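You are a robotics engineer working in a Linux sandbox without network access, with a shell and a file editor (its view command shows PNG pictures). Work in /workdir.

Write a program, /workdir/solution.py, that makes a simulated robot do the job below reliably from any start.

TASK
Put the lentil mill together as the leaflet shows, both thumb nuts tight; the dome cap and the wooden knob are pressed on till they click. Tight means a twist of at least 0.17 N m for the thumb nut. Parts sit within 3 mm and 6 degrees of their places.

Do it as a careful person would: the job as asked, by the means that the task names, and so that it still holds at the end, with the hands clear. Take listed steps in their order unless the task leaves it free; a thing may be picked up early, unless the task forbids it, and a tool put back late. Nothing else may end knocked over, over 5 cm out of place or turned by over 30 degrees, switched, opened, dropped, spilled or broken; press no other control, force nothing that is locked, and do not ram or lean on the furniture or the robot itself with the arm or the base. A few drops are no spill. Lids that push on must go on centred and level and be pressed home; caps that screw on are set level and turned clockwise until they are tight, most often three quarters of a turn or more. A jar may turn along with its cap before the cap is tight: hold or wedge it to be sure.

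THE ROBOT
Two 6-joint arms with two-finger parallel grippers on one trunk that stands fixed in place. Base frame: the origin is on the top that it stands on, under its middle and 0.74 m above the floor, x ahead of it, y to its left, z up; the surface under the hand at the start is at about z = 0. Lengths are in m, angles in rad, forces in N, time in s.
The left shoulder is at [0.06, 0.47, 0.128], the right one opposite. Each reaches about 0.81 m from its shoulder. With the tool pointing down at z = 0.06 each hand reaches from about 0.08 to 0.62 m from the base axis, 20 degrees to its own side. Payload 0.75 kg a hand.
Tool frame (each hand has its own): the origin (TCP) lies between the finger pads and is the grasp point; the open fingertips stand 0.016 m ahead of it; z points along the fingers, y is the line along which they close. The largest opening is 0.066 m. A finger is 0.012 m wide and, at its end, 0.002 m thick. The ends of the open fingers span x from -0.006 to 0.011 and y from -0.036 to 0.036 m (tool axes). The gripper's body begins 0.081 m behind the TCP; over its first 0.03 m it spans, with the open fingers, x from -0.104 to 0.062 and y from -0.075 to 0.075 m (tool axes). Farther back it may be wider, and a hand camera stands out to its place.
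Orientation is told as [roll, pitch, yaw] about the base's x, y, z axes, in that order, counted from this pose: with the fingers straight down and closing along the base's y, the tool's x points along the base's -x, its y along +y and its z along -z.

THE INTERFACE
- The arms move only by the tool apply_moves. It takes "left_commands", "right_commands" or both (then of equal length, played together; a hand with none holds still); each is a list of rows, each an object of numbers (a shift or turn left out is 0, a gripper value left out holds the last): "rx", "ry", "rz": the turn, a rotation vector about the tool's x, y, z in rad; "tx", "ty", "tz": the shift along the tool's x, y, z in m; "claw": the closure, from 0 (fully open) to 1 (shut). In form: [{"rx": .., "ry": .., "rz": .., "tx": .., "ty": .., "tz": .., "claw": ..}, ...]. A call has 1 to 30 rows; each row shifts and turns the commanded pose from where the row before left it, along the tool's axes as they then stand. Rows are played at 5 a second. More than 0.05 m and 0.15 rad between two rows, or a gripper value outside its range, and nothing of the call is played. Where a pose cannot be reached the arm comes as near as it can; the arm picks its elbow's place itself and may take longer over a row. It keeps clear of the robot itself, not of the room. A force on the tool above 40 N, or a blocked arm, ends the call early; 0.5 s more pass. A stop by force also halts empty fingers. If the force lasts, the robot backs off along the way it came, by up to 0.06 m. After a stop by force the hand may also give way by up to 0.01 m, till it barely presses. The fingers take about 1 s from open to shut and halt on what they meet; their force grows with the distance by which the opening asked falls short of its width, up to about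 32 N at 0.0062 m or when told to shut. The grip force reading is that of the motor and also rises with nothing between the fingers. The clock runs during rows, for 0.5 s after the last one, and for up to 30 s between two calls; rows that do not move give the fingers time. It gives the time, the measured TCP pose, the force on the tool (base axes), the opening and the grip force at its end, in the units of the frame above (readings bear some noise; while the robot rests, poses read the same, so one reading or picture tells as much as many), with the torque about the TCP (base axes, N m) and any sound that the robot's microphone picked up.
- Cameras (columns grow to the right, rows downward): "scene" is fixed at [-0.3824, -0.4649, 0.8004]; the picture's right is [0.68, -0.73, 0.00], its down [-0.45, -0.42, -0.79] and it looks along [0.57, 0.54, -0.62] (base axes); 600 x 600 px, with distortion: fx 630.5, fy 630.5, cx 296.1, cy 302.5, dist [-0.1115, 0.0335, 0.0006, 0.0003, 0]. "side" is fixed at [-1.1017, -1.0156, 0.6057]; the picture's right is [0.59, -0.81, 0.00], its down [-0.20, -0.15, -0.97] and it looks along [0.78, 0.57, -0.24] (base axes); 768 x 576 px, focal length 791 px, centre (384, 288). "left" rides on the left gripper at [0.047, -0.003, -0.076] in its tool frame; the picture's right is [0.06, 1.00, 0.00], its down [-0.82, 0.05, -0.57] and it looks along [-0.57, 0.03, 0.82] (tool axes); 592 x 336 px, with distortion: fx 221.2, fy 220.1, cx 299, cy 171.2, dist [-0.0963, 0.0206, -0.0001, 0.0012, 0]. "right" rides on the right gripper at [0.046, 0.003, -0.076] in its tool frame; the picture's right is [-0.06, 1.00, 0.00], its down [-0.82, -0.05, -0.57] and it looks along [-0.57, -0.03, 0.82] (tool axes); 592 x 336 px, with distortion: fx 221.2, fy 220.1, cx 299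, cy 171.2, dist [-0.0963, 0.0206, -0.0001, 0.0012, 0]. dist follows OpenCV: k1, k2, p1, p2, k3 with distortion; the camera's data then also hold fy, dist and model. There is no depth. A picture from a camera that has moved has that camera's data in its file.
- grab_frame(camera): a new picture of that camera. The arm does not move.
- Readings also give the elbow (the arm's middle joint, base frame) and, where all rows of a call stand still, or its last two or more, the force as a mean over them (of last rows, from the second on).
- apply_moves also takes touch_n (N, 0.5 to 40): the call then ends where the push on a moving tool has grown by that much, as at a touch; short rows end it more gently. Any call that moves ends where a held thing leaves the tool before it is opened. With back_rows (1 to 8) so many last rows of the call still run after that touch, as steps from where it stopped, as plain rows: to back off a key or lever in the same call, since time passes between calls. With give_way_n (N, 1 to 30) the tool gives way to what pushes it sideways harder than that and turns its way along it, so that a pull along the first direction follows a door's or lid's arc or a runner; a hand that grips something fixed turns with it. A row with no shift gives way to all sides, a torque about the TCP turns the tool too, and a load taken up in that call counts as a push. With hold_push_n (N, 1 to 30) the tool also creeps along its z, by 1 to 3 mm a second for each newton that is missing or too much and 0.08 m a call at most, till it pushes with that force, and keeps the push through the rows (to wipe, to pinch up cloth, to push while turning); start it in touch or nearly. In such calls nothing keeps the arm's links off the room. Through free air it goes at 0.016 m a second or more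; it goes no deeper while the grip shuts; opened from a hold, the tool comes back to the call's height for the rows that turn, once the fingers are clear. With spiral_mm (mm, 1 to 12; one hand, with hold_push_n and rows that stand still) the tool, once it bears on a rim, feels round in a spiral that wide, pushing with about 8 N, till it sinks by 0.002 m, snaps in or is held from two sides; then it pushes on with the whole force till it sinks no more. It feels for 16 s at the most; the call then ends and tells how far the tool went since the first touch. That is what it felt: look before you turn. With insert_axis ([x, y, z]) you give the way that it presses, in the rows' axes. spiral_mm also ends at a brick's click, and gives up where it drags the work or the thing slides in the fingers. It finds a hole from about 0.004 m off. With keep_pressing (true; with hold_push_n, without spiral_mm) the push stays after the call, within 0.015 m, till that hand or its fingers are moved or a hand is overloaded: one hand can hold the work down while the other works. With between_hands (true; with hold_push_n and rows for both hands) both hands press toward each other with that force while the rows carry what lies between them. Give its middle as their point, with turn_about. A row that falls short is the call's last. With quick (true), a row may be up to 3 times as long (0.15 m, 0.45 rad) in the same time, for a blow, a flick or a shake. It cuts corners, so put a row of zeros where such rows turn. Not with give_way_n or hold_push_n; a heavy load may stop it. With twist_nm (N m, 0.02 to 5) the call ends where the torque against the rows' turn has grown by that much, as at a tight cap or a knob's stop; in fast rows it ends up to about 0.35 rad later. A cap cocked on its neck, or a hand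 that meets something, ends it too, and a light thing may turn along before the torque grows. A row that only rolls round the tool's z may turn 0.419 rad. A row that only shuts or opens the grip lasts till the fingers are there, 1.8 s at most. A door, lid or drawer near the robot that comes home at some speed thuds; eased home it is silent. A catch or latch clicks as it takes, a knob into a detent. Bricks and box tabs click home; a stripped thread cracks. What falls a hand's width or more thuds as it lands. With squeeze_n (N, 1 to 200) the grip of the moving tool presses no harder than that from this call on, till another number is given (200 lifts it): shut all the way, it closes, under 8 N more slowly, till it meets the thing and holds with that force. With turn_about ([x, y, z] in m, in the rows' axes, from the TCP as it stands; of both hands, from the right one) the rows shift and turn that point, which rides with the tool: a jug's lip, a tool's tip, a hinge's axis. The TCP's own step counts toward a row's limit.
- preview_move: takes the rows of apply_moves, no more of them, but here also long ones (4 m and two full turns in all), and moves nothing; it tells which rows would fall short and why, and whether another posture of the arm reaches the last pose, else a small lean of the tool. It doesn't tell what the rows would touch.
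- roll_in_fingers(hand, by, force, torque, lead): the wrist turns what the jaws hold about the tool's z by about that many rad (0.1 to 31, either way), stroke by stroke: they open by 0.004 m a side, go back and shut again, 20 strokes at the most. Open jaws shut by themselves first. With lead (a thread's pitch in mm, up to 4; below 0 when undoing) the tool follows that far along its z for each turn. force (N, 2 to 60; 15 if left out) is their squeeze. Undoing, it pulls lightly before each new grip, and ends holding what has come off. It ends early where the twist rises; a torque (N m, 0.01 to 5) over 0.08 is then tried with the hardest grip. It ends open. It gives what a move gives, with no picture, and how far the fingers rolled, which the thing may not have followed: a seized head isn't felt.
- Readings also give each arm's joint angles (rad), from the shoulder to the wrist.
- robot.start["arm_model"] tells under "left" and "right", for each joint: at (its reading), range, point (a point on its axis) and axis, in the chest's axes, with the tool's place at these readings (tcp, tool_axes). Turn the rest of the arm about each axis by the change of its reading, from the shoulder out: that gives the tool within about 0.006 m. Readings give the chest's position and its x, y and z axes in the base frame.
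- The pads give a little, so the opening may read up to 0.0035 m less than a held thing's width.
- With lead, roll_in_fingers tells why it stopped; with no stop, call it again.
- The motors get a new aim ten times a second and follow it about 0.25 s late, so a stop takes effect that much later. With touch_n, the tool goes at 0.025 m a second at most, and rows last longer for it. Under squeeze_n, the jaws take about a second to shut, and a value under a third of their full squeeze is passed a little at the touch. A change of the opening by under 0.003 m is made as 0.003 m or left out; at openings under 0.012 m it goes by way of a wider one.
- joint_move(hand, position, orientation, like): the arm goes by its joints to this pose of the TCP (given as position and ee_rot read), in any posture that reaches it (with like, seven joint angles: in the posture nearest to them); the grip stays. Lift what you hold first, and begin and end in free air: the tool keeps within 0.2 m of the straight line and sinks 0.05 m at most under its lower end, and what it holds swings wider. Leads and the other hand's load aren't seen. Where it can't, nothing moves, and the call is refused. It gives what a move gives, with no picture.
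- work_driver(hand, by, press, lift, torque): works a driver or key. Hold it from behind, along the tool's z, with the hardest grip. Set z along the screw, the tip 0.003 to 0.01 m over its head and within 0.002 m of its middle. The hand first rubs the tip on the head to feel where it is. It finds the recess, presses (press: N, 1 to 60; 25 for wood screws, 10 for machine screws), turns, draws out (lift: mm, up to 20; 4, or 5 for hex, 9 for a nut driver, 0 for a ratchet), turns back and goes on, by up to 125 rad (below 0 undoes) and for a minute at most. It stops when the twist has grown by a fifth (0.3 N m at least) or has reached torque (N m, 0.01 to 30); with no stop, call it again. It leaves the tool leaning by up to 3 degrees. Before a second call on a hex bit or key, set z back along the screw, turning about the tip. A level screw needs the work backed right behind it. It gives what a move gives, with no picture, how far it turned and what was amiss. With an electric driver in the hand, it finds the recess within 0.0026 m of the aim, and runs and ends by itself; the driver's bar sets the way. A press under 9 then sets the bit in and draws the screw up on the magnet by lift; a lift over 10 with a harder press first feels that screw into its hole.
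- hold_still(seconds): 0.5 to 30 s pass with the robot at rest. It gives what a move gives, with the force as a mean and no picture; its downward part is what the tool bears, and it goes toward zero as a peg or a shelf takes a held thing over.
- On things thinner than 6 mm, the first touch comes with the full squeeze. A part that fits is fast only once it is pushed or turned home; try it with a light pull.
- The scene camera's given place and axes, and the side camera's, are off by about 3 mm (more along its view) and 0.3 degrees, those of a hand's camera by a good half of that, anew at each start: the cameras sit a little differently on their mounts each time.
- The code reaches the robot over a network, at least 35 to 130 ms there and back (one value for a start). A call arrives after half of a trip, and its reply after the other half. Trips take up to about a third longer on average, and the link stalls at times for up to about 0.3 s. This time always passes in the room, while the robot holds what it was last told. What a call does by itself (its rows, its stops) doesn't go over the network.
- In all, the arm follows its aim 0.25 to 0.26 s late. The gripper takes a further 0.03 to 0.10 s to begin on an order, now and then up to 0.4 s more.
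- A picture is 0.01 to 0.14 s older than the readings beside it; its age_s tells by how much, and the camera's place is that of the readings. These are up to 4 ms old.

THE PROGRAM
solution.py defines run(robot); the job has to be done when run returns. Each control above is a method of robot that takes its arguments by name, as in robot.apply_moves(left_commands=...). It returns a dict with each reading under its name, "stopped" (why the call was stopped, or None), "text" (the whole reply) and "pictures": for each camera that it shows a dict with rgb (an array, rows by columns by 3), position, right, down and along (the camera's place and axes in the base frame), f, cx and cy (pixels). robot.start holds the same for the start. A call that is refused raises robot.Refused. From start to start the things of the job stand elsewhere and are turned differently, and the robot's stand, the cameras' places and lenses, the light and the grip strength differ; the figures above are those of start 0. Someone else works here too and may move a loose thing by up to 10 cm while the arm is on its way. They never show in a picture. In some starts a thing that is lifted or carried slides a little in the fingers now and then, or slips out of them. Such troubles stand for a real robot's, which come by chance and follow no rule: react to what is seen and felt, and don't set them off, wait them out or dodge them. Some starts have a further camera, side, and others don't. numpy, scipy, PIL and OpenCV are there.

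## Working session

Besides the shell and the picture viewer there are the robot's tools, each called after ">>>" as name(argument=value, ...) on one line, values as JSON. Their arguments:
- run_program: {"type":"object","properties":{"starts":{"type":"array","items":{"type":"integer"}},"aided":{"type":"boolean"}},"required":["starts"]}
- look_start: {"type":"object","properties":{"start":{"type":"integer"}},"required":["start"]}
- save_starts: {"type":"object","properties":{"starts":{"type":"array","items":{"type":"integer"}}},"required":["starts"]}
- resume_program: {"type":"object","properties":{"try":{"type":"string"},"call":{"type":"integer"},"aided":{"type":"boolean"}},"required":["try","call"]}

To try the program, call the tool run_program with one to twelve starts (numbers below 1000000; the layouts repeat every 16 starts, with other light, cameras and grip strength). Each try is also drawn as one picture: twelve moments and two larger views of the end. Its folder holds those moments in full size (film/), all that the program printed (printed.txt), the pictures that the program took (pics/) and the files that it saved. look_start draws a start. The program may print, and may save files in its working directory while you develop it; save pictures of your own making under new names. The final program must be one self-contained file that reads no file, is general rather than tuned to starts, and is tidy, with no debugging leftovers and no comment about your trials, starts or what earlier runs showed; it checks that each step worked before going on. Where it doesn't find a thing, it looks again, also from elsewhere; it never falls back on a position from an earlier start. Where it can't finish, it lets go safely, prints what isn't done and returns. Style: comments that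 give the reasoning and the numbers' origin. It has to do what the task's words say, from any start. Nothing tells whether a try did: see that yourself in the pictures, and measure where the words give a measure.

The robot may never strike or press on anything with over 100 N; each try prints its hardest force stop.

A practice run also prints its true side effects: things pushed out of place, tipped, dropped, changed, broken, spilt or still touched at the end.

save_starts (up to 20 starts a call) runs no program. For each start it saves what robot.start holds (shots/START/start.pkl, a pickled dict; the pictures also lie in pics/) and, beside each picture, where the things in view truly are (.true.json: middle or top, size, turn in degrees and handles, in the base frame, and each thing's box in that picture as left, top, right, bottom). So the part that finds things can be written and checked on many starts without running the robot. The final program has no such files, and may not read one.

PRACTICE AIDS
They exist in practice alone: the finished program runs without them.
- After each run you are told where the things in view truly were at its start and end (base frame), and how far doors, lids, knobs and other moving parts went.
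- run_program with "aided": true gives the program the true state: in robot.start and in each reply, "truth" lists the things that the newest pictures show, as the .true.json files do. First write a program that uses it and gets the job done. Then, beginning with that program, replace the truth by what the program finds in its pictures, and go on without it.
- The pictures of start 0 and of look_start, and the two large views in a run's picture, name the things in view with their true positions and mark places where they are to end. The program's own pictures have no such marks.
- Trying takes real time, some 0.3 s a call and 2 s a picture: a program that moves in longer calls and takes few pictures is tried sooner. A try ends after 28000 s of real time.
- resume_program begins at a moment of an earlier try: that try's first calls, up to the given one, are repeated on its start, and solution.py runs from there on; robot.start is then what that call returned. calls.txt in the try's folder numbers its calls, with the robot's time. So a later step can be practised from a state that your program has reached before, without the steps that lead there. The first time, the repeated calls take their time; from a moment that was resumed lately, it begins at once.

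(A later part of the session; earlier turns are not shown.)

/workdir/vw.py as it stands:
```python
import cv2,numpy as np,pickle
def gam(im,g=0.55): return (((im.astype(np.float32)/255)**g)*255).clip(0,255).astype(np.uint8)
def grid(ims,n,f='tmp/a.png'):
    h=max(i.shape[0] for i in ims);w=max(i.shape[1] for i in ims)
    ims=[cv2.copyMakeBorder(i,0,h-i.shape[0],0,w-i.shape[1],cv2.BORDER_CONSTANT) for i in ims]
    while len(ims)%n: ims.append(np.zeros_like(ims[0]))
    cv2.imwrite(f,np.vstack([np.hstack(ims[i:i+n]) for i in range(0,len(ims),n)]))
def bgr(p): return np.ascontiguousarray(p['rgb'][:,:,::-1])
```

```bash
cd /workdir && cat src/h_find.py
```

```text
# ----------------------------------------------------------------------------
# Finding the mill, the leaflet and the parts
# ----------------------------------------------------------------------------

# Views of the mill (yaw, pitch, distance, roll) that bend each joint of an arm in different ways.
MILL_VIEWS = {'left': ((-0.8, 0, 0.24), (0.4, 0, 0.2), (-0.4, -0.5, 0.24), (-1.0, -0.3, 0.24), (-2.2, -0.1, 0.2),
                       (-2.9, 0, 0.18), (-1.4, 0, 0.2, 0.3), (-0.3, 0, 0.2, -0.3), (-1.0, 0.2, 0.18), (-0.6, 0, 0.17)),
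              'right': ((1.1, -0.5, 0.27), (1.9, -0.5, 0.27, -0.3), (0.3, -0.4, 0.27, 0.4), (1.1, -0.7, 0.3),
                        (2.6, 0, 0.26, -0.5), (1.2, -0.25, 0.27), (0, -0.5, 0.35))}
SEARCH_SHOTS = 30      # some 12 cover the whole table
SURVEY_HEIGHT = 0.15   # the fingertips then pass 20 mm over the spindle, the tallest part


class Survey(Bench):

    def screens(self, shot, *sought):
        """What may hide the things sought (parts, or MILL) in a shot, with poses in the camera's frame."""
        things = [(part.kind.model, part.place) for part in self.those('perched', 'fitted') if part not in sought]
        things += [(arm.held.kind.model, arm.pose @ arm.grip) for arm in self.arms if arm.held not in (None, *sought)]
        things += [] if MILL in sought else [(MILL, self.rig.mill)]
        return [(model, inverse(shot.pose) @ place) for model, place in things]

    def room_shots(self):
        """Pictures of the whole table: from the fixed cameras, then from each hand."""
        for camera in ('scene', 'side'):
            if camera in self.robot.start['pictures']:
                yield Shot(self.robot.grab_frame(camera=camera)['pictures'][camera])
        for arm in self.arms:
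            inward = -np.sign(arm.chain.shoulder[1])
            arm.anchor(arm.need(frame((0.3, -0.2 * inward, 0.3), hand_axes(0.9 * inward))))
            yield arm.look()
            arm.anchor(arm.home)

    def find_furniture(self):
        """The mill and the leaflet: both stand ahead of the robot and face it, more or less."""
        mill = leaflet = None
        for shot in self.room_shots():
            keep(shot, 'room')  # DEV
            flat = belief(shot, (1, 1, 0.001), (0.001, 0.001, 0.2))
            if mill is None:
                guesses = [frame(at, yaw=yaw) for at in lattice((0.25, 0.45), (-0.1, 0.3), 0, 0.05)
                           for yaw in (-0.15, 0, 0.15)]
                sight = seek(shot, MILL, guesses, flat, 22, (), 8, WIDE)
                log('room mill', sight and (sight.score, sight.count, sight.place[:3, 3] * 1e3))  # DEV
                mill = upright(sight.place, 0.0) if sight and sight.score > 0.45 and sight.count > 200 else None
            if leaflet is None:
                guesses = [frame(at, yaw=yaw) for at in lattice((0.42, 0.62), (-0.15, 0.35), 0, 0.05)
                           for yaw in np.linspace(-0.25, 0.25, 11)]
                sight = seek(shot, LEAFLET, guesses, flat, 22, (), 10, WIDE)
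                log('room leaflet', sight and (sight.score, sight.count, sight.place[:3, 3] * 1e3))  # DEV
                leaflet = upright(sight.place, 0.0) if sight and sight.score > 0.5 and sight.count > 100 else None
            if mill is not None and leaflet is not None:
                break
        if mill is None:
            raise Trouble('the mill is not to be seen')
        self.rig.mill_guess, self.leaflet = mill, leaflet

    def sight_mill(self, shot, reach=15):
        if sum(side == shot.side for side, *_ in self.rig.sights) < 2:
            # An arm's first sights may be off by 6 degrees and 30 mm: try other rolls and distances, too.
            pose = inverse(shot.pose) @ self.rig.mill
            guesses = [shot.pose @ nudge(pose, np.r_[pose[:3, 3] * farther, 0, 0, roll])
                       for roll in np.linspace(-0.12, 0.12, 5) for farther in (-0.05, 0, 0.05)]
            reach = 45
        else:
            guesses = [self.rig.mill]
        sight = seek(shot, MILL, guesses, belief(shot, 0.02, 0.06), reach, self.screens(shot, MILL), 4, WIDE)
        log_sight('mill', None, sight, shot, sight and gap(sight.place, self.rig.mill) * 1e3)  # DEV
        if sight and sight.score > 0.45 and sight.count > 200:
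            self.rig.learn(sight)
            self.rig.place(shot)

    def look_from(self, arm, tool):
        """A shot with the hand at tool, or None if the way there is barred: there are other places to look from."""
        try:
            self.make_way(arm)
            self.travel(arm, tool, FULL_OPENING)
        except (Trouble, self.robot.Refused) as trouble:
            log('   no look', str(trouble))  # DEV
            print('A view is left out: %s' % trouble)
            return None
        return arm.look()

    def view(self, arm, target, yaw, pitch, distance, roll=0.0, on_table=False):
        """Looks at target from distance or a little farther, with the hand so turned; None if it can't get there."""
        R, mount = hand_axes(yaw, pitch, roll), self.rig.mounts[arm.side]
        for farther in (0, 0.025, 0.05):
            # The line of sight passes between the fingertips.
            tool = frame(target - R @ (unit((-0.27, 0, 0.96)) * (distance + farther) + mount[:3, 3]), R)
            high = tool[2, 3] > self.unseen_height() + 0.03
            hidden = on_table and not self.sharpness(arm.blank, tool @ mount, target[None] * (1, 1, 0.5))[0]
            if high and not hidden and self.strain(arm, tool, FULL_OPENING, self.clutter(), 0.0) < 2.5:
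                return self.look_from(arm, tool)
        return None

    def calibrate(self, arm):
        shots = []
        for view in MILL_VIEWS[arm.side]:
            shot = self.view(arm, self.rig.mill[:3, 3] + DECK * MM * UP, *view)
            if shot is not None:
                self.sight_mill(shot)
                shots.append(shot)
        if sum(side == arm.side for side, *_ in self.rig.sights) < 3:
            raise Trouble('the %s hand does not make out the mill' % arm.side)
        return shots

    def refine_leaflet(self, shots):
        """From afar the leaflet's distance is unsure by 20 mm; the hands' shots show it from close by."""
        sights = [seek(shot, LEAFLET, [self.leaflet], belief(shot, (0.02, 0.01, 0.001), (0.002, 0.002, 0.03)), 16,
                       self.screens(shot), 1, WIDE) for shot in shots]
        steps = [gap(sight.place, self.leaflet) for sight in sights
                 if sight and sight.score > 0.55 and sight.count > 50]
        log('leaflet', len(steps), np.array(steps).reshape(-1, 6)[:, 0] * 1e3)  # DEV
        if len(steps) > 2:
            self.leaflet = upright(nudge(self.leaflet, np.median(steps, axis=0)), 0.0)

    def off_leaflet(self, points):
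        """Which of points lie before or beside the leaflet, whose edges and drawings would pass for parts."""
        if self.leaflet is None:
            return np.ones(len(points), bool)
        x, y, _ = apply(inverse(self.leaflet), points).T
        return (x < -0.008) | (np.abs(y) > LEAFLET_SIZE[1] * MM + 0.005)

    def table(self):
        """Cells of the table where a part may lie."""
        cells = lattice((0.02, 0.58), self.rig.mill[1, 3] + np.array([-0.38, 0.46]), 0.01, 0.02)
        fixed = [apply(self.rig.mill, MILL_CLOUD), POST[POST[:, 2] < 0.05]]
        keep = cKDTree(np.vstack(fixed)[:, :2]).query(cells[:, :2])[0] > 0.012
        for arm in self.arms:
            keep &= np.hypot(*(cells - arm.chain.shoulder).T[:2]) > 0.12
        return cells[keep & self.off_leaflet(cells)]

    def sharpness(self, shot, camera, points):
        """Pixels per mm with which the camera of shot shows points of the table from the pose camera."""
        seen = apply(inverse(camera), points)
        distance = np.linalg.norm(seen, axis=1)
        back = inverse(self.rig.mill)
        clear = ~MILL_BOX.hides(apply(back, points), apply(back, camera[:3, 3]))
        pixels = shot.project(seen)
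        for margin in ((12, 12), (-12, 12), (0, -12)):
            clear &= shot.shows(pixels + margin)
        return shot.focal[0] * MM / distance * np.sqrt((camera[2, 3] - points[:, 2]) / distance) * clear

    def outlooks(self, cells):
        """The poses from which a hand can look down on the table, and how sharply each shows each cell."""
        poses = []
        for arm in self.arms:
            for at in lattice((0.08, 0.5), (-0.36, 0.6), SURVEY_HEIGHT, 0.06):
                for yaw in np.arange(8) * np.pi / 4:
                    tool = frame(at, hand_axes(yaw))
                    q = arm.rough(tool)
                    if q is not None and abs(q[5]) < 2.6:
                        poses.append((arm, tool, q, self.sharpness(arm.blank, tool @ self.rig.mount(arm.side), cells)))
        return poses

    def tour(self, weights_of, shots=()):
        """Yields shots of the table, each from where it shows most of what has not been seen well.

        weights_of tells for cells how likely the things sought lie there.
        """
        cells = self.table()
        weights, poses, last = weights_of(cells), self.outlooks(cells), self.left

        def worth(sharpness):
            """The chance that a part is made out: none at 0.5 px per mm, most often at 0.9."""
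            return np.interp(sharpness, (0.5, 0.9), (0, 0.85))

        for shot in shots:
            weights = weights * (1 - worth(self.sharpness(shot, shot.pose, cells)))
        while poses:
            clutter = self.clutter()
            gains = [weights @ worth(sharp) / (1 + 0.1 * np.abs(q - arm.q).max() + 0.4 * (arm is not last))
                     for arm, _, q, sharp in poses]
            for index in np.argsort(gains)[::-1]:
                arm, tool, q, sharp = poses[index]
                if self.strain(arm, tool, FULL_OPENING, clutter, 0.0) < 0.5:
                    break
            else:
                return
            del poses[index]
            shot = self.look_from(arm, tool)
            if shot is not None:
                weights, last = weights * (1 - worth(sharp)), arm
                log('   tour', arm.side, tool[:2, 3] * 1e3, gains[index], weights.sum())  # DEV
                yield shot


def rings(z, *radii):
    shape = Lathe([(radius, z) for radius in radii], pitch=1)
    return shape.points, shape.tangents


def level_edges(kind, z, middle):
    """The edges of a part at height z, about the point middle on its x axis."""
    points, tangents = kind.model.edges(9 * UP)
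    level = (np.abs(points[:, 2] - z * MM) < 0.2 * MM) & (np.hypot(*tangents.T[:2]) > 0.9)
    return points[level] - (middle * MM, 0, 0), tangents[level]


def half_turn(count):
    return np.arange(count) * np.pi / count


def standing(yaws=(0.0,), middle=0.0, height=0.0):
    return [frame(height * MM * UP, yaw=yaw) @ frame((-middle * MM, 0, 0)) for yaw in yaws]


# The outline by which a part shows from above, the yaws at which to try it, and the poses that it may stand for.
Sign = namedtuple('Sign', 'kind outline yaws poses')
SIGNS = [Sign(DRAWER, level_edges(DRAWER, 32, 44), half_turn(36), standing(ALONG, 44)),
         Sign(CRANK, level_edges(CRANK, 11.5, 32), half_turn(36), standing(ALONG, 32)),
         Sign(SPINDLE, rings(BLOCK_TOP, 27), [0], standing(half_turn(4) / 2, height=BLOCK_TOP)),
         Sign(CONE, rings(20, 10.2, 5.6), [0], standing(half_turn(6) / 2)),
         Sign(RING, rings(19.9, 23.9, 18.9), [0], standing(half_turn(12))),
         Sign(HOPPER, rings(36, 36.1, 33.9, 9.6, 5.4), [0], standing(half_turn(36))),
         Sign(NUT, rings(15, 11.7, 3.1), [0], standing()),
         Sign(COLLAR, rings(9.8, 10.55, 5.15), [0], standing()),
         Sign(CAP, rings(7, 8.5), [0], standing()),
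         Sign(KNOB, rings(21, 13.4), [0], standing())]
LARGE = (DRAWER, SPINDLE, RING, HOPPER, CRANK)   # their details may pass for the small round parts


def shown_edges(kind, rest, eye):
    """The edge points and tangents that show from eye, of a part that lies at rest."""
    eye = apply(inverse(rest), eye)
    points, tangents = kind.model.edges(eye)
    keep = tangents.any(1) & ~kind.model.hides(points, eye)
    return apply(rest, points[keep]), tangents[keep] @ rest[:3, :3].T


def fallen_sign(kind, rest):
    """The sign of a part that lies at rest: all that shows of it from straight above."""
    points, tangents = shown_edges(kind, rest, 9 * UP)
    level = np.hypot(*tangents.T[:2]) > 0.5
    outline = points[level], unit(tangents[level] * (1, 1, 0))
    if abs(rest[2, 2]) > 0.99:
        return Sign(kind, outline, [0], [frame(yaw=yaw) @ rest for yaw in half_turn(12 if kind.fold else 1)])
    return Sign(kind, outline, 2 * half_turn(72 if kind in (SPINDLE, CRANK) else 18),
                [frame(yaw=yaw) @ rest for yaw in (0, np.pi)])


FALLEN_SIGNS = [fallen_sign(sign.kind, rest) for sign in SIGNS for rest in sign.kind.rests[1:]]
# Dropped straight, the spindle stays standing on its journal.
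FALLEN_SIGNS.append(Sign(SPINDLE, [edges[::2] for edges in shown_edges(SPINDLE, SPINDLE.rests[0], (-0.12, 0, 0.226))],
                         None, standing(half_turn(4) / 2, height=12)))


def in_block(kind, place):
    return kind is SPINDLE and stands(place) and kind.foot(place) > 0.0025


def footprint(cloud):
    """Points that fill what a part covers of the table."""
    middle = cloud[:, :2].mean(0)
    return np.vstack([middle + share * (cloud[:, :2] - middle) for share in (1, 0.8, 0.6, 0.4, 0.2)])


def shows_hole(shot, pose):
    """Whether the middle of the cap's underside is darker than the face around it; on the dome it is brighter."""
    middle, face = (shot.sample(shot.project(apply(pose, rings(0, r)[0]))[None]).mean() for r in (1.2, 5.8))
    return middle < 0.9 * face


class Lead:
    """A place where a part of some kind may lie. Each shot that shows it votes: a weight, a score, a count of edges."""

    def __init__(self, kind, place, sign=None, spot=None, peak=0.0):
        self.kind, self.place, self.sign, self.spot, self.peak = kind, place, sign, spot, peak
        self.votes = {}

    @property
    def middle(self):
        return apply(self.place, self.kind.cloud.mean(0))

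    @property
    def weight(self):
        return sum(weight for weight, _, _ in self.votes.values())

    @property
    def score(self):
        return sum(weight * score for weight, score, _ in self.votes.values()) / (self.weight + 1e-9)

    @property
    def evidence(self):
        """A wrong rest may score as well as the right one, but it accounts for fewer edges."""
        return sum(weight * (score - 0.2) * count for weight, score, count in self.votes.values())

    def looks(self, targets):
        """How many of targets, as those of the close looks, lie at this place."""
        return sum(np.linalg.norm(target - self.middle) < 0.025 for target in targets)

    def outdone(self, leads):
        return self.sign and any(other.kind is self.kind and np.linalg.norm(other.middle - self.middle) < 0.015
                                 and other.evidence > self.evidence for other in leads)


class Finder(Survey):

    def put(self, part, place):
        part.place, part.state = place, 'loose'
        part.tumbled |= not stands(place)
        if in_block(part.kind, place):
            self.block = place

    def sight_on_table(self, shot, kind, guesses, spread, reach):
        """Fits a part that lies on the table, within reach px of one of guesses."""
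        model = SPINDLE_IN_BLOCK if in_block(kind, guesses[0]) else kind.model
        # How a fallen part lies is known only roughly, and the height of its origin changes with that.
        tilt, height = (0.004, 0.0012) if abs(guesses[0][2, 2]) > 0.99 else (0.04, 0.0015)
        info, others = belief(shot, (spread, spread, height), (tilt, tilt, 0.2)), self.screens(shot)
        sight = seek(shot.by_tint() if kind is CAP else shot, model, guesses, info, reach, others, min(4, len(guesses)))
        if sight and sight.score > 0.2 and kind is SPINDLE and not stands(sight.place):
            # Its squares may lie any way up.
            rolled = [sight.place @ frame(yaw=t) for t in half_turn(6) / 2]
            sight = seek(shot, model, rolled, info, 1, others, 3) or sight
        if sight and kind is CAP and guesses[0][2, 2] < -0.9 and not shows_hole(shot, sight.pose):
            sight.score /= 2
        return sight

    def blockers(self):
        """Clouds of the things that hide the table."""
        clouds = [apply(self.rig.mill, MILL_CLOUD), POST] + [part.cloud for part in self.those('perched', 'fitted')]
        foot = lattice((-0.1, 0.1), (-0.1, 0.1), (0, 0.07), 0.2)
        clouds += [arm.chain.shoulder * (1, 1, 0) + foot for arm in self.arms]
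        if self.leaflet is not None:
            clouds.append(apply(self.leaflet, np.vstack([LEAFLET_CLOUD, LEAFLET_CLOUD * (1, 1, 0)])))
        return clouds

    def collect(self, shot, leads, kinds, fallen, known):
        """Adds a lead for each outline of one of kinds that stands out in a shot; those in fallen may lie anyhow."""
        y = self.rig.mill[1, 3]
        area = (0.0, y - 0.43), (0.64, y + WALL_Y)
        views = [TopView(picture, area, self.blockers()) for picture in (shot, shot.by_tint())]
        # Wood grain scores up to 0.3 on a long outline, and 0.44 on a small ring.
        tries = [(sign, views[sign.kind is CAP], 0.32 if sign.kind in (DRAWER, CRANK) else 0.42) for sign in SIGNS
                 if sign.kind in kinds]
        for kind in fallen:
            # A fallen part's outline changes with the line of sight: it only stands out with the known parts blanked.
            view = TopView(shot.by_tint() if kind is CAP else shot, area, self.blockers() + known)
            tries += [(sign, view, 0.2) for sign in FALLEN_SIGNS if sign.kind is kind]
        for sign, view, least in tries:
            leans = sign.yaws is None
            peaks = view.leaning_peaks(*sign.outline, 4) if leans else view.peaks(*sign.outline, sign.yaws, 3)
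            for peak, *spot, yaw in peaks:
                spot = np.r_[spot, 0]
                rivals = [lead.peak for lead in leads if lead.sign is sign and np.linalg.norm(lead.spot - spot) < 0.006]
                if peak > max([least] + rivals):
                    guesses = [frame(spot, yaw=yaw) @ pose for pose in sign.poses]
                    sight = self.sight_on_table(shot, sign.kind, guesses, 0.004, 4)
                    fair = sight and sight.score > 0.3
                    if fair and self.off_leaflet(apply(sight.place, sign.kind.cloud)).mean() > 0.8:
                        leads.append(Lead(sign.kind, sign.kind.grounded(sight.place, guesses[0]), sign, spot, peak))

    def rivals(self, shot, lead):
        """Leads for each way in which a small part may lie where lead has it: its outlines are much alike."""
        kind = lead.kind
        for rest in kind.rests if kind not in (DRAWER, SPINDLE, HOPPER, CRANK) else ():
            yaws = 2 * half_turn(18) if abs(rest[2, 2]) < 0.99 else half_turn(12 if kind.fold else 1)
            guesses = [frame(lead.middle * (1, 1, 0), yaw=yaw) @ rest for yaw in yaws]
            sight = self.sight_on_table(shot, kind, guesses, 0.006, 10)
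            if sight and sight.score > 0.3:
                yield Lead(kind, kind.grounded(sight.place, rest), True, lead.spot)

    def rate(self, lead, shots):
        """Lets the shots vote, each by its sharpness there and by the share of the part that it shows."""
        for shot in shots:
            if shot not in lead.votes:
                sharp = self.sharpness(shot, shot.pose, lead.middle[None] * (1, 1, 0.5))[0]
                sight = sharp > 0.55 and self.sight_on_table(shot, lead.kind, [lead.place], 0.004, 3)
                lead.votes[shot] = ((sharp - 0.5) * sight.share, sight.score, sight.count) if sight else (0.0, 0.0, 0)
                if sight and sight.score > 0.4 and lead.votes[shot] == max(lead.votes.values()):
                    lead.place = lead.kind.grounded(sight.place, lead.place)

    def choose(self, leads, parts, targets, lenience):
        """Gives each of parts the best lead of its kind that lies clear of better ones; returns those leads.

        A fallen part's lead may score less by lenience.
        """
        chosen, taken = [], [apply(self.rig.mill, lattice((-0.06, 0.06), (-0.096, 0.096), 0, 0.002))[:, :2],
                             footprint(POST[POST[:, 2] < 0.03])]
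        if self.block is not None and self.part(SPINDLE) not in parts:
            taken.append(footprint(apply(self.block, BLOCK_CLOUD)))
        for part in parts:
            part.state = 'missing'

        def merit(lead):
            """Its score, less what earlier tries to take the part from there tell against it."""
            misses = sum(lead.looks(part.misses) for part in parts if part.kind is lead.kind)
            return lead.score - 0.05 * misses + lenience * (not stands(lead.place))

        leads = [lead for lead in leads if merit(lead) > (0.4 if lead.kind in LARGE or lead.looks(targets) else 0.33)
                 and (lead.weight > (0.15 if lead.score > 0.65 else 0.3) or lead.looks(targets) < 2)]
        for lead in sorted(leads, key=lambda lead: -merit(lead) - 0.3 * (lead.kind in LARGE)):
            part = next((part for part in parts if part.kind is lead.kind and part.state == 'missing'), None)
            cloud = apply(lead.place, lead.kind.cloud)
            overlap = np.mean(cKDTree(np.vstack(taken)).query(footprint(cloud))[0] < 0.002)
            if part and overlap < 0.2 and not lead.outdone(leads):
                self.put(part, lead.place)
                chosen.append(lead)
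                taken.append(footprint(apply(self.block, BLOCK_CLOUD) if in_block(lead.kind, lead.place) else cloud))
        return chosen

    def close_look(self, target, earlier):
        """A shot of target from near, by whichever hand can get there, or None; each time from another side."""
        for pitch in (-0.4, 0.0):
            for arm in sorted(self.arms, key=lambda arm: np.linalg.norm(arm.chain.shoulder - target)):
                x, y, _ = target - arm.chain.shoulder
                for yaw in np.arctan2(y, x) + 1.9 * earlier + np.array([0, 0.5, -0.5, 1.1, -1.1, 2.4, -2.4]):
                    shot = self.view(arm, target, yaw, pitch, 0.15, on_table=True)
                    if shot is not None:
                        return shot
        return None

    def search(self, shots):
        """Finds the missing parts, most likely near where they last were; also notes others that have moved."""
        parts, shots, targets = self.those('missing', 'loose'), list(shots), []
        kinds, known = {part.kind for part in parts}, [part.cloud for part in self.those('loose')]
        fallen = {part.kind for part in self.those('missing') if part.tumbled}
        lasts = [part.place[:2, 3] for part in self.those('missing') if part.place is not None]
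        leads = [Lead(part.kind, part.place) for part in self.those('loose')]
        for lead in leads:
            lead.votes[None] = (0.4, 0.7, 0)   # as from one good shot
        for shot in shots:
            self.collect(shot, leads, kinds, fallen, known)

        def weights_of(cells):
            nearness = [np.exp(-(np.linalg.norm(cells[:, :2] - last, axis=1) / 0.09) ** 2) for last in lasts]
            return sum(nearness, np.full(len(cells), 0.01))

        def doubtful(lead):
            needed = 2 if lead.weight < 0.3 or lead.sign and lead.kind in fallen else lead.score < 0.5
            return lead.looks(targets) < needed

        tour = self.tour(weights_of, tuple(shots))
        for number in range(SEARCH_SHOTS):
            for lead in leads:
                self.rate(lead, shots)
            # Fallen parts score 0.3 to 0.55, and chance up to 0.35: the longer nothing better shows, the less will do.
            chosen = self.choose(leads, parts, targets, min(0.08, 0.005 * number))
            doubts = [lead for lead in chosen if doubtful(lead)]
            log('   search', len(shots), [p.kind.name for p in self.those('missing')], [(d.kind.name, int(d.score * 100), int(d.weight * 100), int(d.place[2, 2] * 100)) for d in doubts])  # DEV
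            if len(chosen) < len(parts):
                shot = next(tour, None)
            elif doubts:
                shot = self.close_look(doubts[0].middle, doubts[0].looks(targets))
                targets.append(doubts[0].middle)
                if shot is not None and doubts[0].kind in fallen:
                    leads += list(self.rivals(shot, doubts[0]))
            else:
                log_found(chosen, shots)  # DEV
                return
            if shot is not None:
                keep(shot, 'tour')  # DEV
                shots.append(shot)
                self.collect(shot, leads, kinds, fallen, known)
        for part in self.those('missing'):
            part.lose()
        if self.those('missing'):
            raise NotFound('the %s is not to be found' % self.those('missing')[0].kind.name)
```

```bash
cd /workdir && sed -n 1,42p runs/037_start140/dev.txt | cut -c1-200; cat lib2.py; cat v1.py; cat devlog.py
```

```text
room mill (0.6485946664024659, 856, array([344.6,  76.2,  -1.6]))
room leaflet (0.66943622399267, 240, array([499. ,  99.4,   2.4]))
   #2 mill 0.57 908 [  2.7 -21.9  -9.6 -53.6 -14.5  43.7] 
   #3 mill 0.59 765 [ 1.   0.7  0.4 -1.3  0.1  2. ] 
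   #4 mill 0.54 951 [-0.1  1.1 -0.   1.8  1.7 -0.1] 
   #5 mill 0.56 883 [ 0.2  0.6  0.3  2.2 -2.1 -0.3] 
   #6 mill 0.58 797 [-0.3  0.2  1.   0.7 -1.6  0.2] 
   #7 mill 0.62 907 [-0.3  0.  -0.  -1.9  4.1 -0.4] 
   #8 mill 0.67 741 [ 16.5  11.   -2.6  70.  -62.6  17. ] 
   #9 mill 0.71 801 [ 0.8  0.3 -0.1  6.6 -0.8  1.2] 
   #10 mill 0.69 883 [ 1.1  0.9 -1.7  5.3 -1.5  1.5] 
   #11 mill 0.64 915 [-0.6  0.7  0.   5.   3.6 -1.5] 
   #12 mill 0.68 703 [ 0.1  0.3 -0.2  6.6  1.6  0.5] 
   #13 mill 0.67 683 [ 0.  -0.2  0.2 -0.4 -3.1  2.7] 
   #14 mill 0.68 751 [-0.3  1.  -0.   6.6  7.4  0.9] 
   #15 mill 0.7 716 [ 0.4  0.3 -0.   0.5 -6.3  1.7] 
   #16 mill 0.68 690 [ 0.8 -0.2  0.4 -1.1  0.7 -4.5] 
   #17 mill 0.7 645 [ 0.1  0.2  0.1  2.9 -0.8  1.1] 
leaflet 13 [10.4 10.1 11.3  9.   9.8  5.5  5.8  5.4  9.8  8.9  9.3  9.2  5.6]
rig [-2.4 -0.5  0.1  5.3 -0.7 -2.9] [-0.6 -0.5  0.5  1.1 -2.3  2. ] [351.7  69.    0.1] [508.2  92.1]
   CHECK flour drawer missing 53
STEP flour drawer missing 1 79.5
   search 16 ['flour drawer', 'hopper', 'thumb nut', 'spacer collar', 'dome cap', 'wooden knob'] [('ring burr', 64, 16, 100), ('cone burr', 44, 5, 100)]
   tour left [320. 360.] 0.811 6.991
   search 17 ['flour drawer', 'spacer collar', 'dome cap', 'wooden knob'] [('ring burr', 64, 16, 100), ('thumb nut', 65, 21, 100), ('cone burr', 44, 5, 100)]
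   tour right [ 260. -240.] 0.591 6.115
   search 18 ['flour drawer', 'spacer collar', 'dome cap', 'wooden knob'] [('ring burr', 64, 16, 100), ('cone burr', 79, 10, 100), ('thumb nut', 65, 21, 100)]
   tour right [ 440. -240.] 0.49 5.597
   search 19 ['flour drawer', 'dome cap', 'wooden knob'] [('thumb nut', 65, 21, 100)]
   tour left [440. 480.] 0.456 4.886
   search 20 ['flour drawer', 'dome cap', 'wooden knob'] []
   tour left [200. 180.] 0.523 4.303
   search 21 ['dome cap', 'wooden knob'] []
   tour left [260. 240.] 0.341 3.944
   search 22 ['dome cap', 'wooden knob'] []
   tour right [ 200. -120.] 0.321 3.455
   search 23 ['wooden knob'] [('dome cap', 52, 12, 100)]
   tour right [ 140. -240.] 0.312 3.128
   search 24 [] [('wooden knob', 59, 24, 100), ('dome cap', 52, 12, 100)]
   search 25 [] [('dome cap', 55, 18, 100)]
   search 26 ['dome cap'] []
   tour right [ 500. -180.] 0.255 2.851
import pickle,sys,numpy as np,glob,cv2;cv2.setNumThreads(1)
exec(''.join(open(f).read() for f in sorted(glob.glob('/workdir/src/[a-y]_*.py'))))
np.set_printoptions(suppress=True,precision=3,linewidth=200)
def loadall(p):
    o=[]
    with open(p,'rb') as f:
        while 1:
            try:o.append(pickle.load(f))
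            except EOFError: return o
st=pickle.load(open('/workdir/shots/0/start.pkl','rb'));ch={s:Chain(st,s) for s in SIDES}
def log(*a): pass
from vw import grid,gam
def mkshot(d):
    s=Shot.__new__(Shot);s.rgb=cv2.imdecode(d['png'],1);s.image=cv2.GaussianBlur(s.rgb.astype(np.float32),(0,0),0.6)
    for k in('focal','centre','dist','pose','side','q','opening','tool','number','truth','tag'): setattr(s,k,d.get(k))
    s.free=np.ones(s.rgb.shape[:2],bool);s.field=s.tinted=None
    if s.side: s.mask_fingers(inverse(s.pose)@s.tool,s.opening)
    return s
def shots_of(run): return {d['number']:mkshot(d) for d in loadall(f'/workdir/runs/{run}/shots.pkl')}
def draw(s,items,k=1,g=0.7):
    im=cv2.resize(gam(np.ascontiguousarray(s.rgb[:,:,::-1]),g),None,fx=k,fy=k,interpolation=cv2.INTER_CUBIC)
    for n,(model,pose) in enumerate(items):
        for u,v in Outline(s,model,pose).pixels: im[int((v+.5)*k),int((u+.5)*k)]=[(0,255,0),(255,0,255),(0,255,255),(255,255,0)][n%4]
    cv2.putText(im,str(s.number),(5,20),0,0.6,(0,255,255),2)
    return im
MODELS={k.name:k.model for k,_ in STEPS};MODELS['']=MILL
def shots_in(run,lo=0,hi=10**9,tags=None):
    o={}
    with open(f'/workdir/runs/{run}/shots.pkl','rb') as f:
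        while 1:
            try: d=pickle.load(f)
            except EOFError: return o
            if d['number']>hi: return o
            if d['number']>=lo and (tags is None or d['tag'] in tags): o[d['number']]=mkshot(d)
from lib2 import *
def show(run,nums,k=1,crop=None,g=0.7,models=True):
    D={d['number']:d for d in loadall(f'runs/{run}/shots.pkl') if d['number'] in nums};SG=loadall(f'runs/{run}/sights.pkl');ims=[]
    for n in nums:
        s=mkshot(D[n]);items=[(MODELS[nm] if tag not in('mill','aim') else MILL,p) for num,tag,nm,p,sc in SG if num==n and p is not None and tag not in('mill','aim')] if models else []
        im=draw(s,items,k,g)
        if crop: x0,y0,x1,y1=crop;im=np.ascontiguousarray(im[y0*k:y1*k,x0*k:x1*k]);cv2.putText(im,f'{run[-2:]}#{n}',(5,20),0,0.6,(0,255,255),2)
        ims.append(im)
    return ims
if __name__=='__main__':
    # v1.py k crop cols run:n,n run:n
    k=int(sys.argv[1]);crop=None if sys.argv[2]=='-' else tuple(map(int,sys.argv[2].split(',')));ims=[]
    for a in sys.argv[4:]:
        run,nums=a.split(':')[:2];ims+=show(run,[int(x) for x in nums.split(',')],k,crop,models=len(a.split(':'))<3)
    grid(ims,int(sys.argv[3]))

import pickle, time, traceback, base64, zlib
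np.set_printoptions(suppress=True,precision=1,linewidth=250)
_LOG=open('dev.txt','w');TRUTH={}
def log(*a):
    print(*[(round(float(x),3) if isinstance(x,float) else x) for x in a],file=_LOG,flush=True)
def note_truth(reply):
    t=reply.get('truth')
    for x in t or []: TRUTH.setdefault(x['name'],[]).append(x)
    return t
_N=[0]
def keep(shot,tag,**kw):
    if not hasattr(shot,'number'):
        _N[0]+=1;shot.number=_N[0]
        d={k:getattr(shot,k,None) for k in('focal','centre','dist','pose','side','q','opening','tool','number','truth')};d.update(kw,tag=tag,png=cv2.imencode('.png',shot.rgb)[1])
        with open('shots.pkl','ab') as f: pickle.dump(d,f)
def log_sight(tag,part,sight,shot,extra=''):
    name=part.kind.name if part else ''
    keep(shot,tag)
    with open('sights.pkl','ab') as f: pickle.dump((shot.number,tag,name,sight and sight.pose,sight and sight.score),f)
    t=[x for x in getattr(shot,'truth',None) or [] if x['name']==name]
    if t and sight: t=min(t,key=lambda x:np.linalg.norm(np.array(x['centre'])-(shot.tool[:3,3] if tag!='loose' else sight.place[:3,3])));t=f"T{[round(c*1000) for c in t['centre']]} {t['yaw']:.0f} {t['tilt']}"
    log(f'   #{shot.number}',tag,*((round(sight.score,2),sight.count) if sight else ('none',)),*([sight.place[:3,3]*1e3,round(np.degrees(yaw_of(sight.place)))] if sight and tag in('loose','held') else []),extra,t if t and tag in('loose','held') else '')
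def log_move(arm,path,width):
    with open('moves.pkl','ab') as f: pickle.dump((arm.side,np.array(path),arm.q,arm.force,arm.opening,arm.held and arm.held.kind.name,arm.reply['time']),f)
    if arm.reply['stopped'] or 'out of reach' in arm.reply['text']: log('   !!',brief(arm))
def brief(arm):
    return ' | '.join(l for l in arm.reply['text'].split('\n') if not l.startswith(('left_','right_','chest','time','left joints','right joints')))[:500]
def sound(arm): return brief(arm)
def tell(arm):
    shot=arm.look();keep(shot,'tell');names=('flour drawer',) if arm.held and arm.held.kind is DRAWER else ('spindle','mill crank','dome cap','wooden knob')
    return ' '.join(f"{t['name'].split()[-1][:2]}{[round(c*1000) for c in t['centre']]}{t['yaw']:.0f}/{t['tilt']}" for t in shot.truth or [] if t['name'] in names and t['centre'][2]>0.02).replace(', ',',')
class Counted:
    def __init__(s,r,n=0): s._r,s.n=r,n
    def __getattr__(s,k):
        f=getattr(s._r,k)
        if k in('start','Refused'): return f
        def g(**kw): s.n+=1;return f(**kw)
        return g
def checkpoint(job,tag,**kw):
    P=job.parts;d=dict(call=job.robot.n,tag=tag,kw=kw,start={k:v for k,v in job.start0.items() if k!='truth'},rig={k:getattr(job.rig,k) for k in('x','mill_guess','sights')},
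      parts=[(p.seat,p.place,p.state,p.on_stud,p.tumbled) for p in P],job={k:getattr(job,k) for k in('leaflet','block')},
      arms=[dict({k:getattr(a,k) for k in('q','aim','aim_q','trim','grip','home','opening','force')},held=a.held and P.index(a.held),hold=0) for a in(job.left,job.right)])
    d['start']['pictures']={k:dict(v,rgb=0*v['rgb']) for k,v in d['start']['pictures'].items()}
    with open('states.pkl','ab') as f: pickle.dump(d,f)
    log('   CHECK',tag,job.robot.n)
def restore(robot,blob):
    d=pickle.loads(zlib.decompress(base64.b64decode(blob)));K={k.name:k for k,_ in STEPS}
    class Rb: start=d['start']
    job=Job(Rb);job.start0=d['start'];job.robot=job.left.robot=job.right.robot=Counted(robot,d['call'])
    job.rig.__dict__.update(d['rig']);job.__dict__.update(d['job'])
    for p,x in zip(job.parts,d['parts']): p.seat,p.place,p.state,p.on_stud,p.tumbled=(*x,False)[:5]
    for a,x in zip((job.left,job.right),d['arms']):
        a.__dict__.update(x);a.held=None if x['held'] is None else job.parts[x['held']];a.hold=a.held and a.held.kind.holds[x['hold']]
    return job,d['kw']
KINDS={k.name:k for k,_ in STEPS}
def place_of(t):
    k=KINDS[t['name']];dy,dx={DRAWER:(90,-32),RING:(90,0),CRANK:(0,-31)}.get(k,(0,0))
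    return frame([*t['centre'][:2],BLOCK_TOP*MM*(k is SPINDLE)],yaw=np.radians(t['yaw']+dy))@frame((dx*MM,0,0))
def log_rig(job):
    rig=job.rig
    pickle.dump(({k:getattr(rig,k) for k in('x','mill_guess','sights')},job.leaflet,{k:v for k,v in job.robot.start.items() if k!='truth'}),open('rig.pkl','wb'))
    log('rig',np.degrees(rig.x[:6]),np.degrees(rig.x[15:21]),rig.mill[:3,3]*1e3,job.leaflet is not None and job.leaflet[:2,3]*1e3)
def log_found(chosen,shots):
    log('found',len(shots),' '.join(f"{l.kind.name.split()[-1 if l.kind not in(CONE,RING) else 0]}({l.place[0,3]*1e3:.0f},{l.place[1,3]*1e3:.0f}){l.score:.2f}/{l.weight:.1f}{'' if stands(l.place) else '^%.0f'%np.degrees(np.arccos(l.place[2,2].clip(-1,1)))}" for l in chosen))
def log_after(job,arm,part):
    if part.kind is not KNOB:
        shot=arm.look();s=job.sight_perched(shot,part);log_sight('after',part,s,shot,s and gap(s.place,job.rig.mill@part.seat)*1e3)
def log_round(job,part,n,troubled):
    if not hasattr(job,'start0'): job.start0=job.robot.start
    if max(a.reply['time'] for a in job.arms)>2400: raise Trouble('DEV time cap')
    if not troubled: checkpoint(job,part.kind.name+' '+part.state)
    log('STEP' if n==1 else 'ROUND',part.kind.name,part.state,n,max(a.reply['time'] for a in job.arms))
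```

```bash
cd /workdir && export PYTHONPATH=/workdir:$PYTHONPATH OPENBLAS_NUM_THREADS=1; cat vw.py; python3 v1.py 1 - 2 037_start140:24,25,26,27,48,49 ; ls -t tmp | head -3
```

```text
import cv2,numpy as np,pickle
def gam(im,g=0.55): return (((im.astype(np.float32)/255)**g)*255).clip(0,255).astype(np.uint8)
def grid(ims,n,f='tmp/a.png'):
    h=max(i.shape[0] for i in ims);w=max(i.shape[1] for i in ims)
    ims=[cv2.copyMakeBorder(i,0,h-i.shape[0],0,w-i.shape[1],cv2.BORDER_CONSTANT) for i in ims]
    while len(ims)%n: ims.append(np.zeros_like(ims[0]))
    cv2.imwrite(f,np.vstack([np.hstack(ims[i:i+n]) for i in range(0,len(ims),n)]))
def bgr(p): return np.ascontiguousarray(p['rgb'][:,:,::-1])
a.png
e.py
d1.py
```

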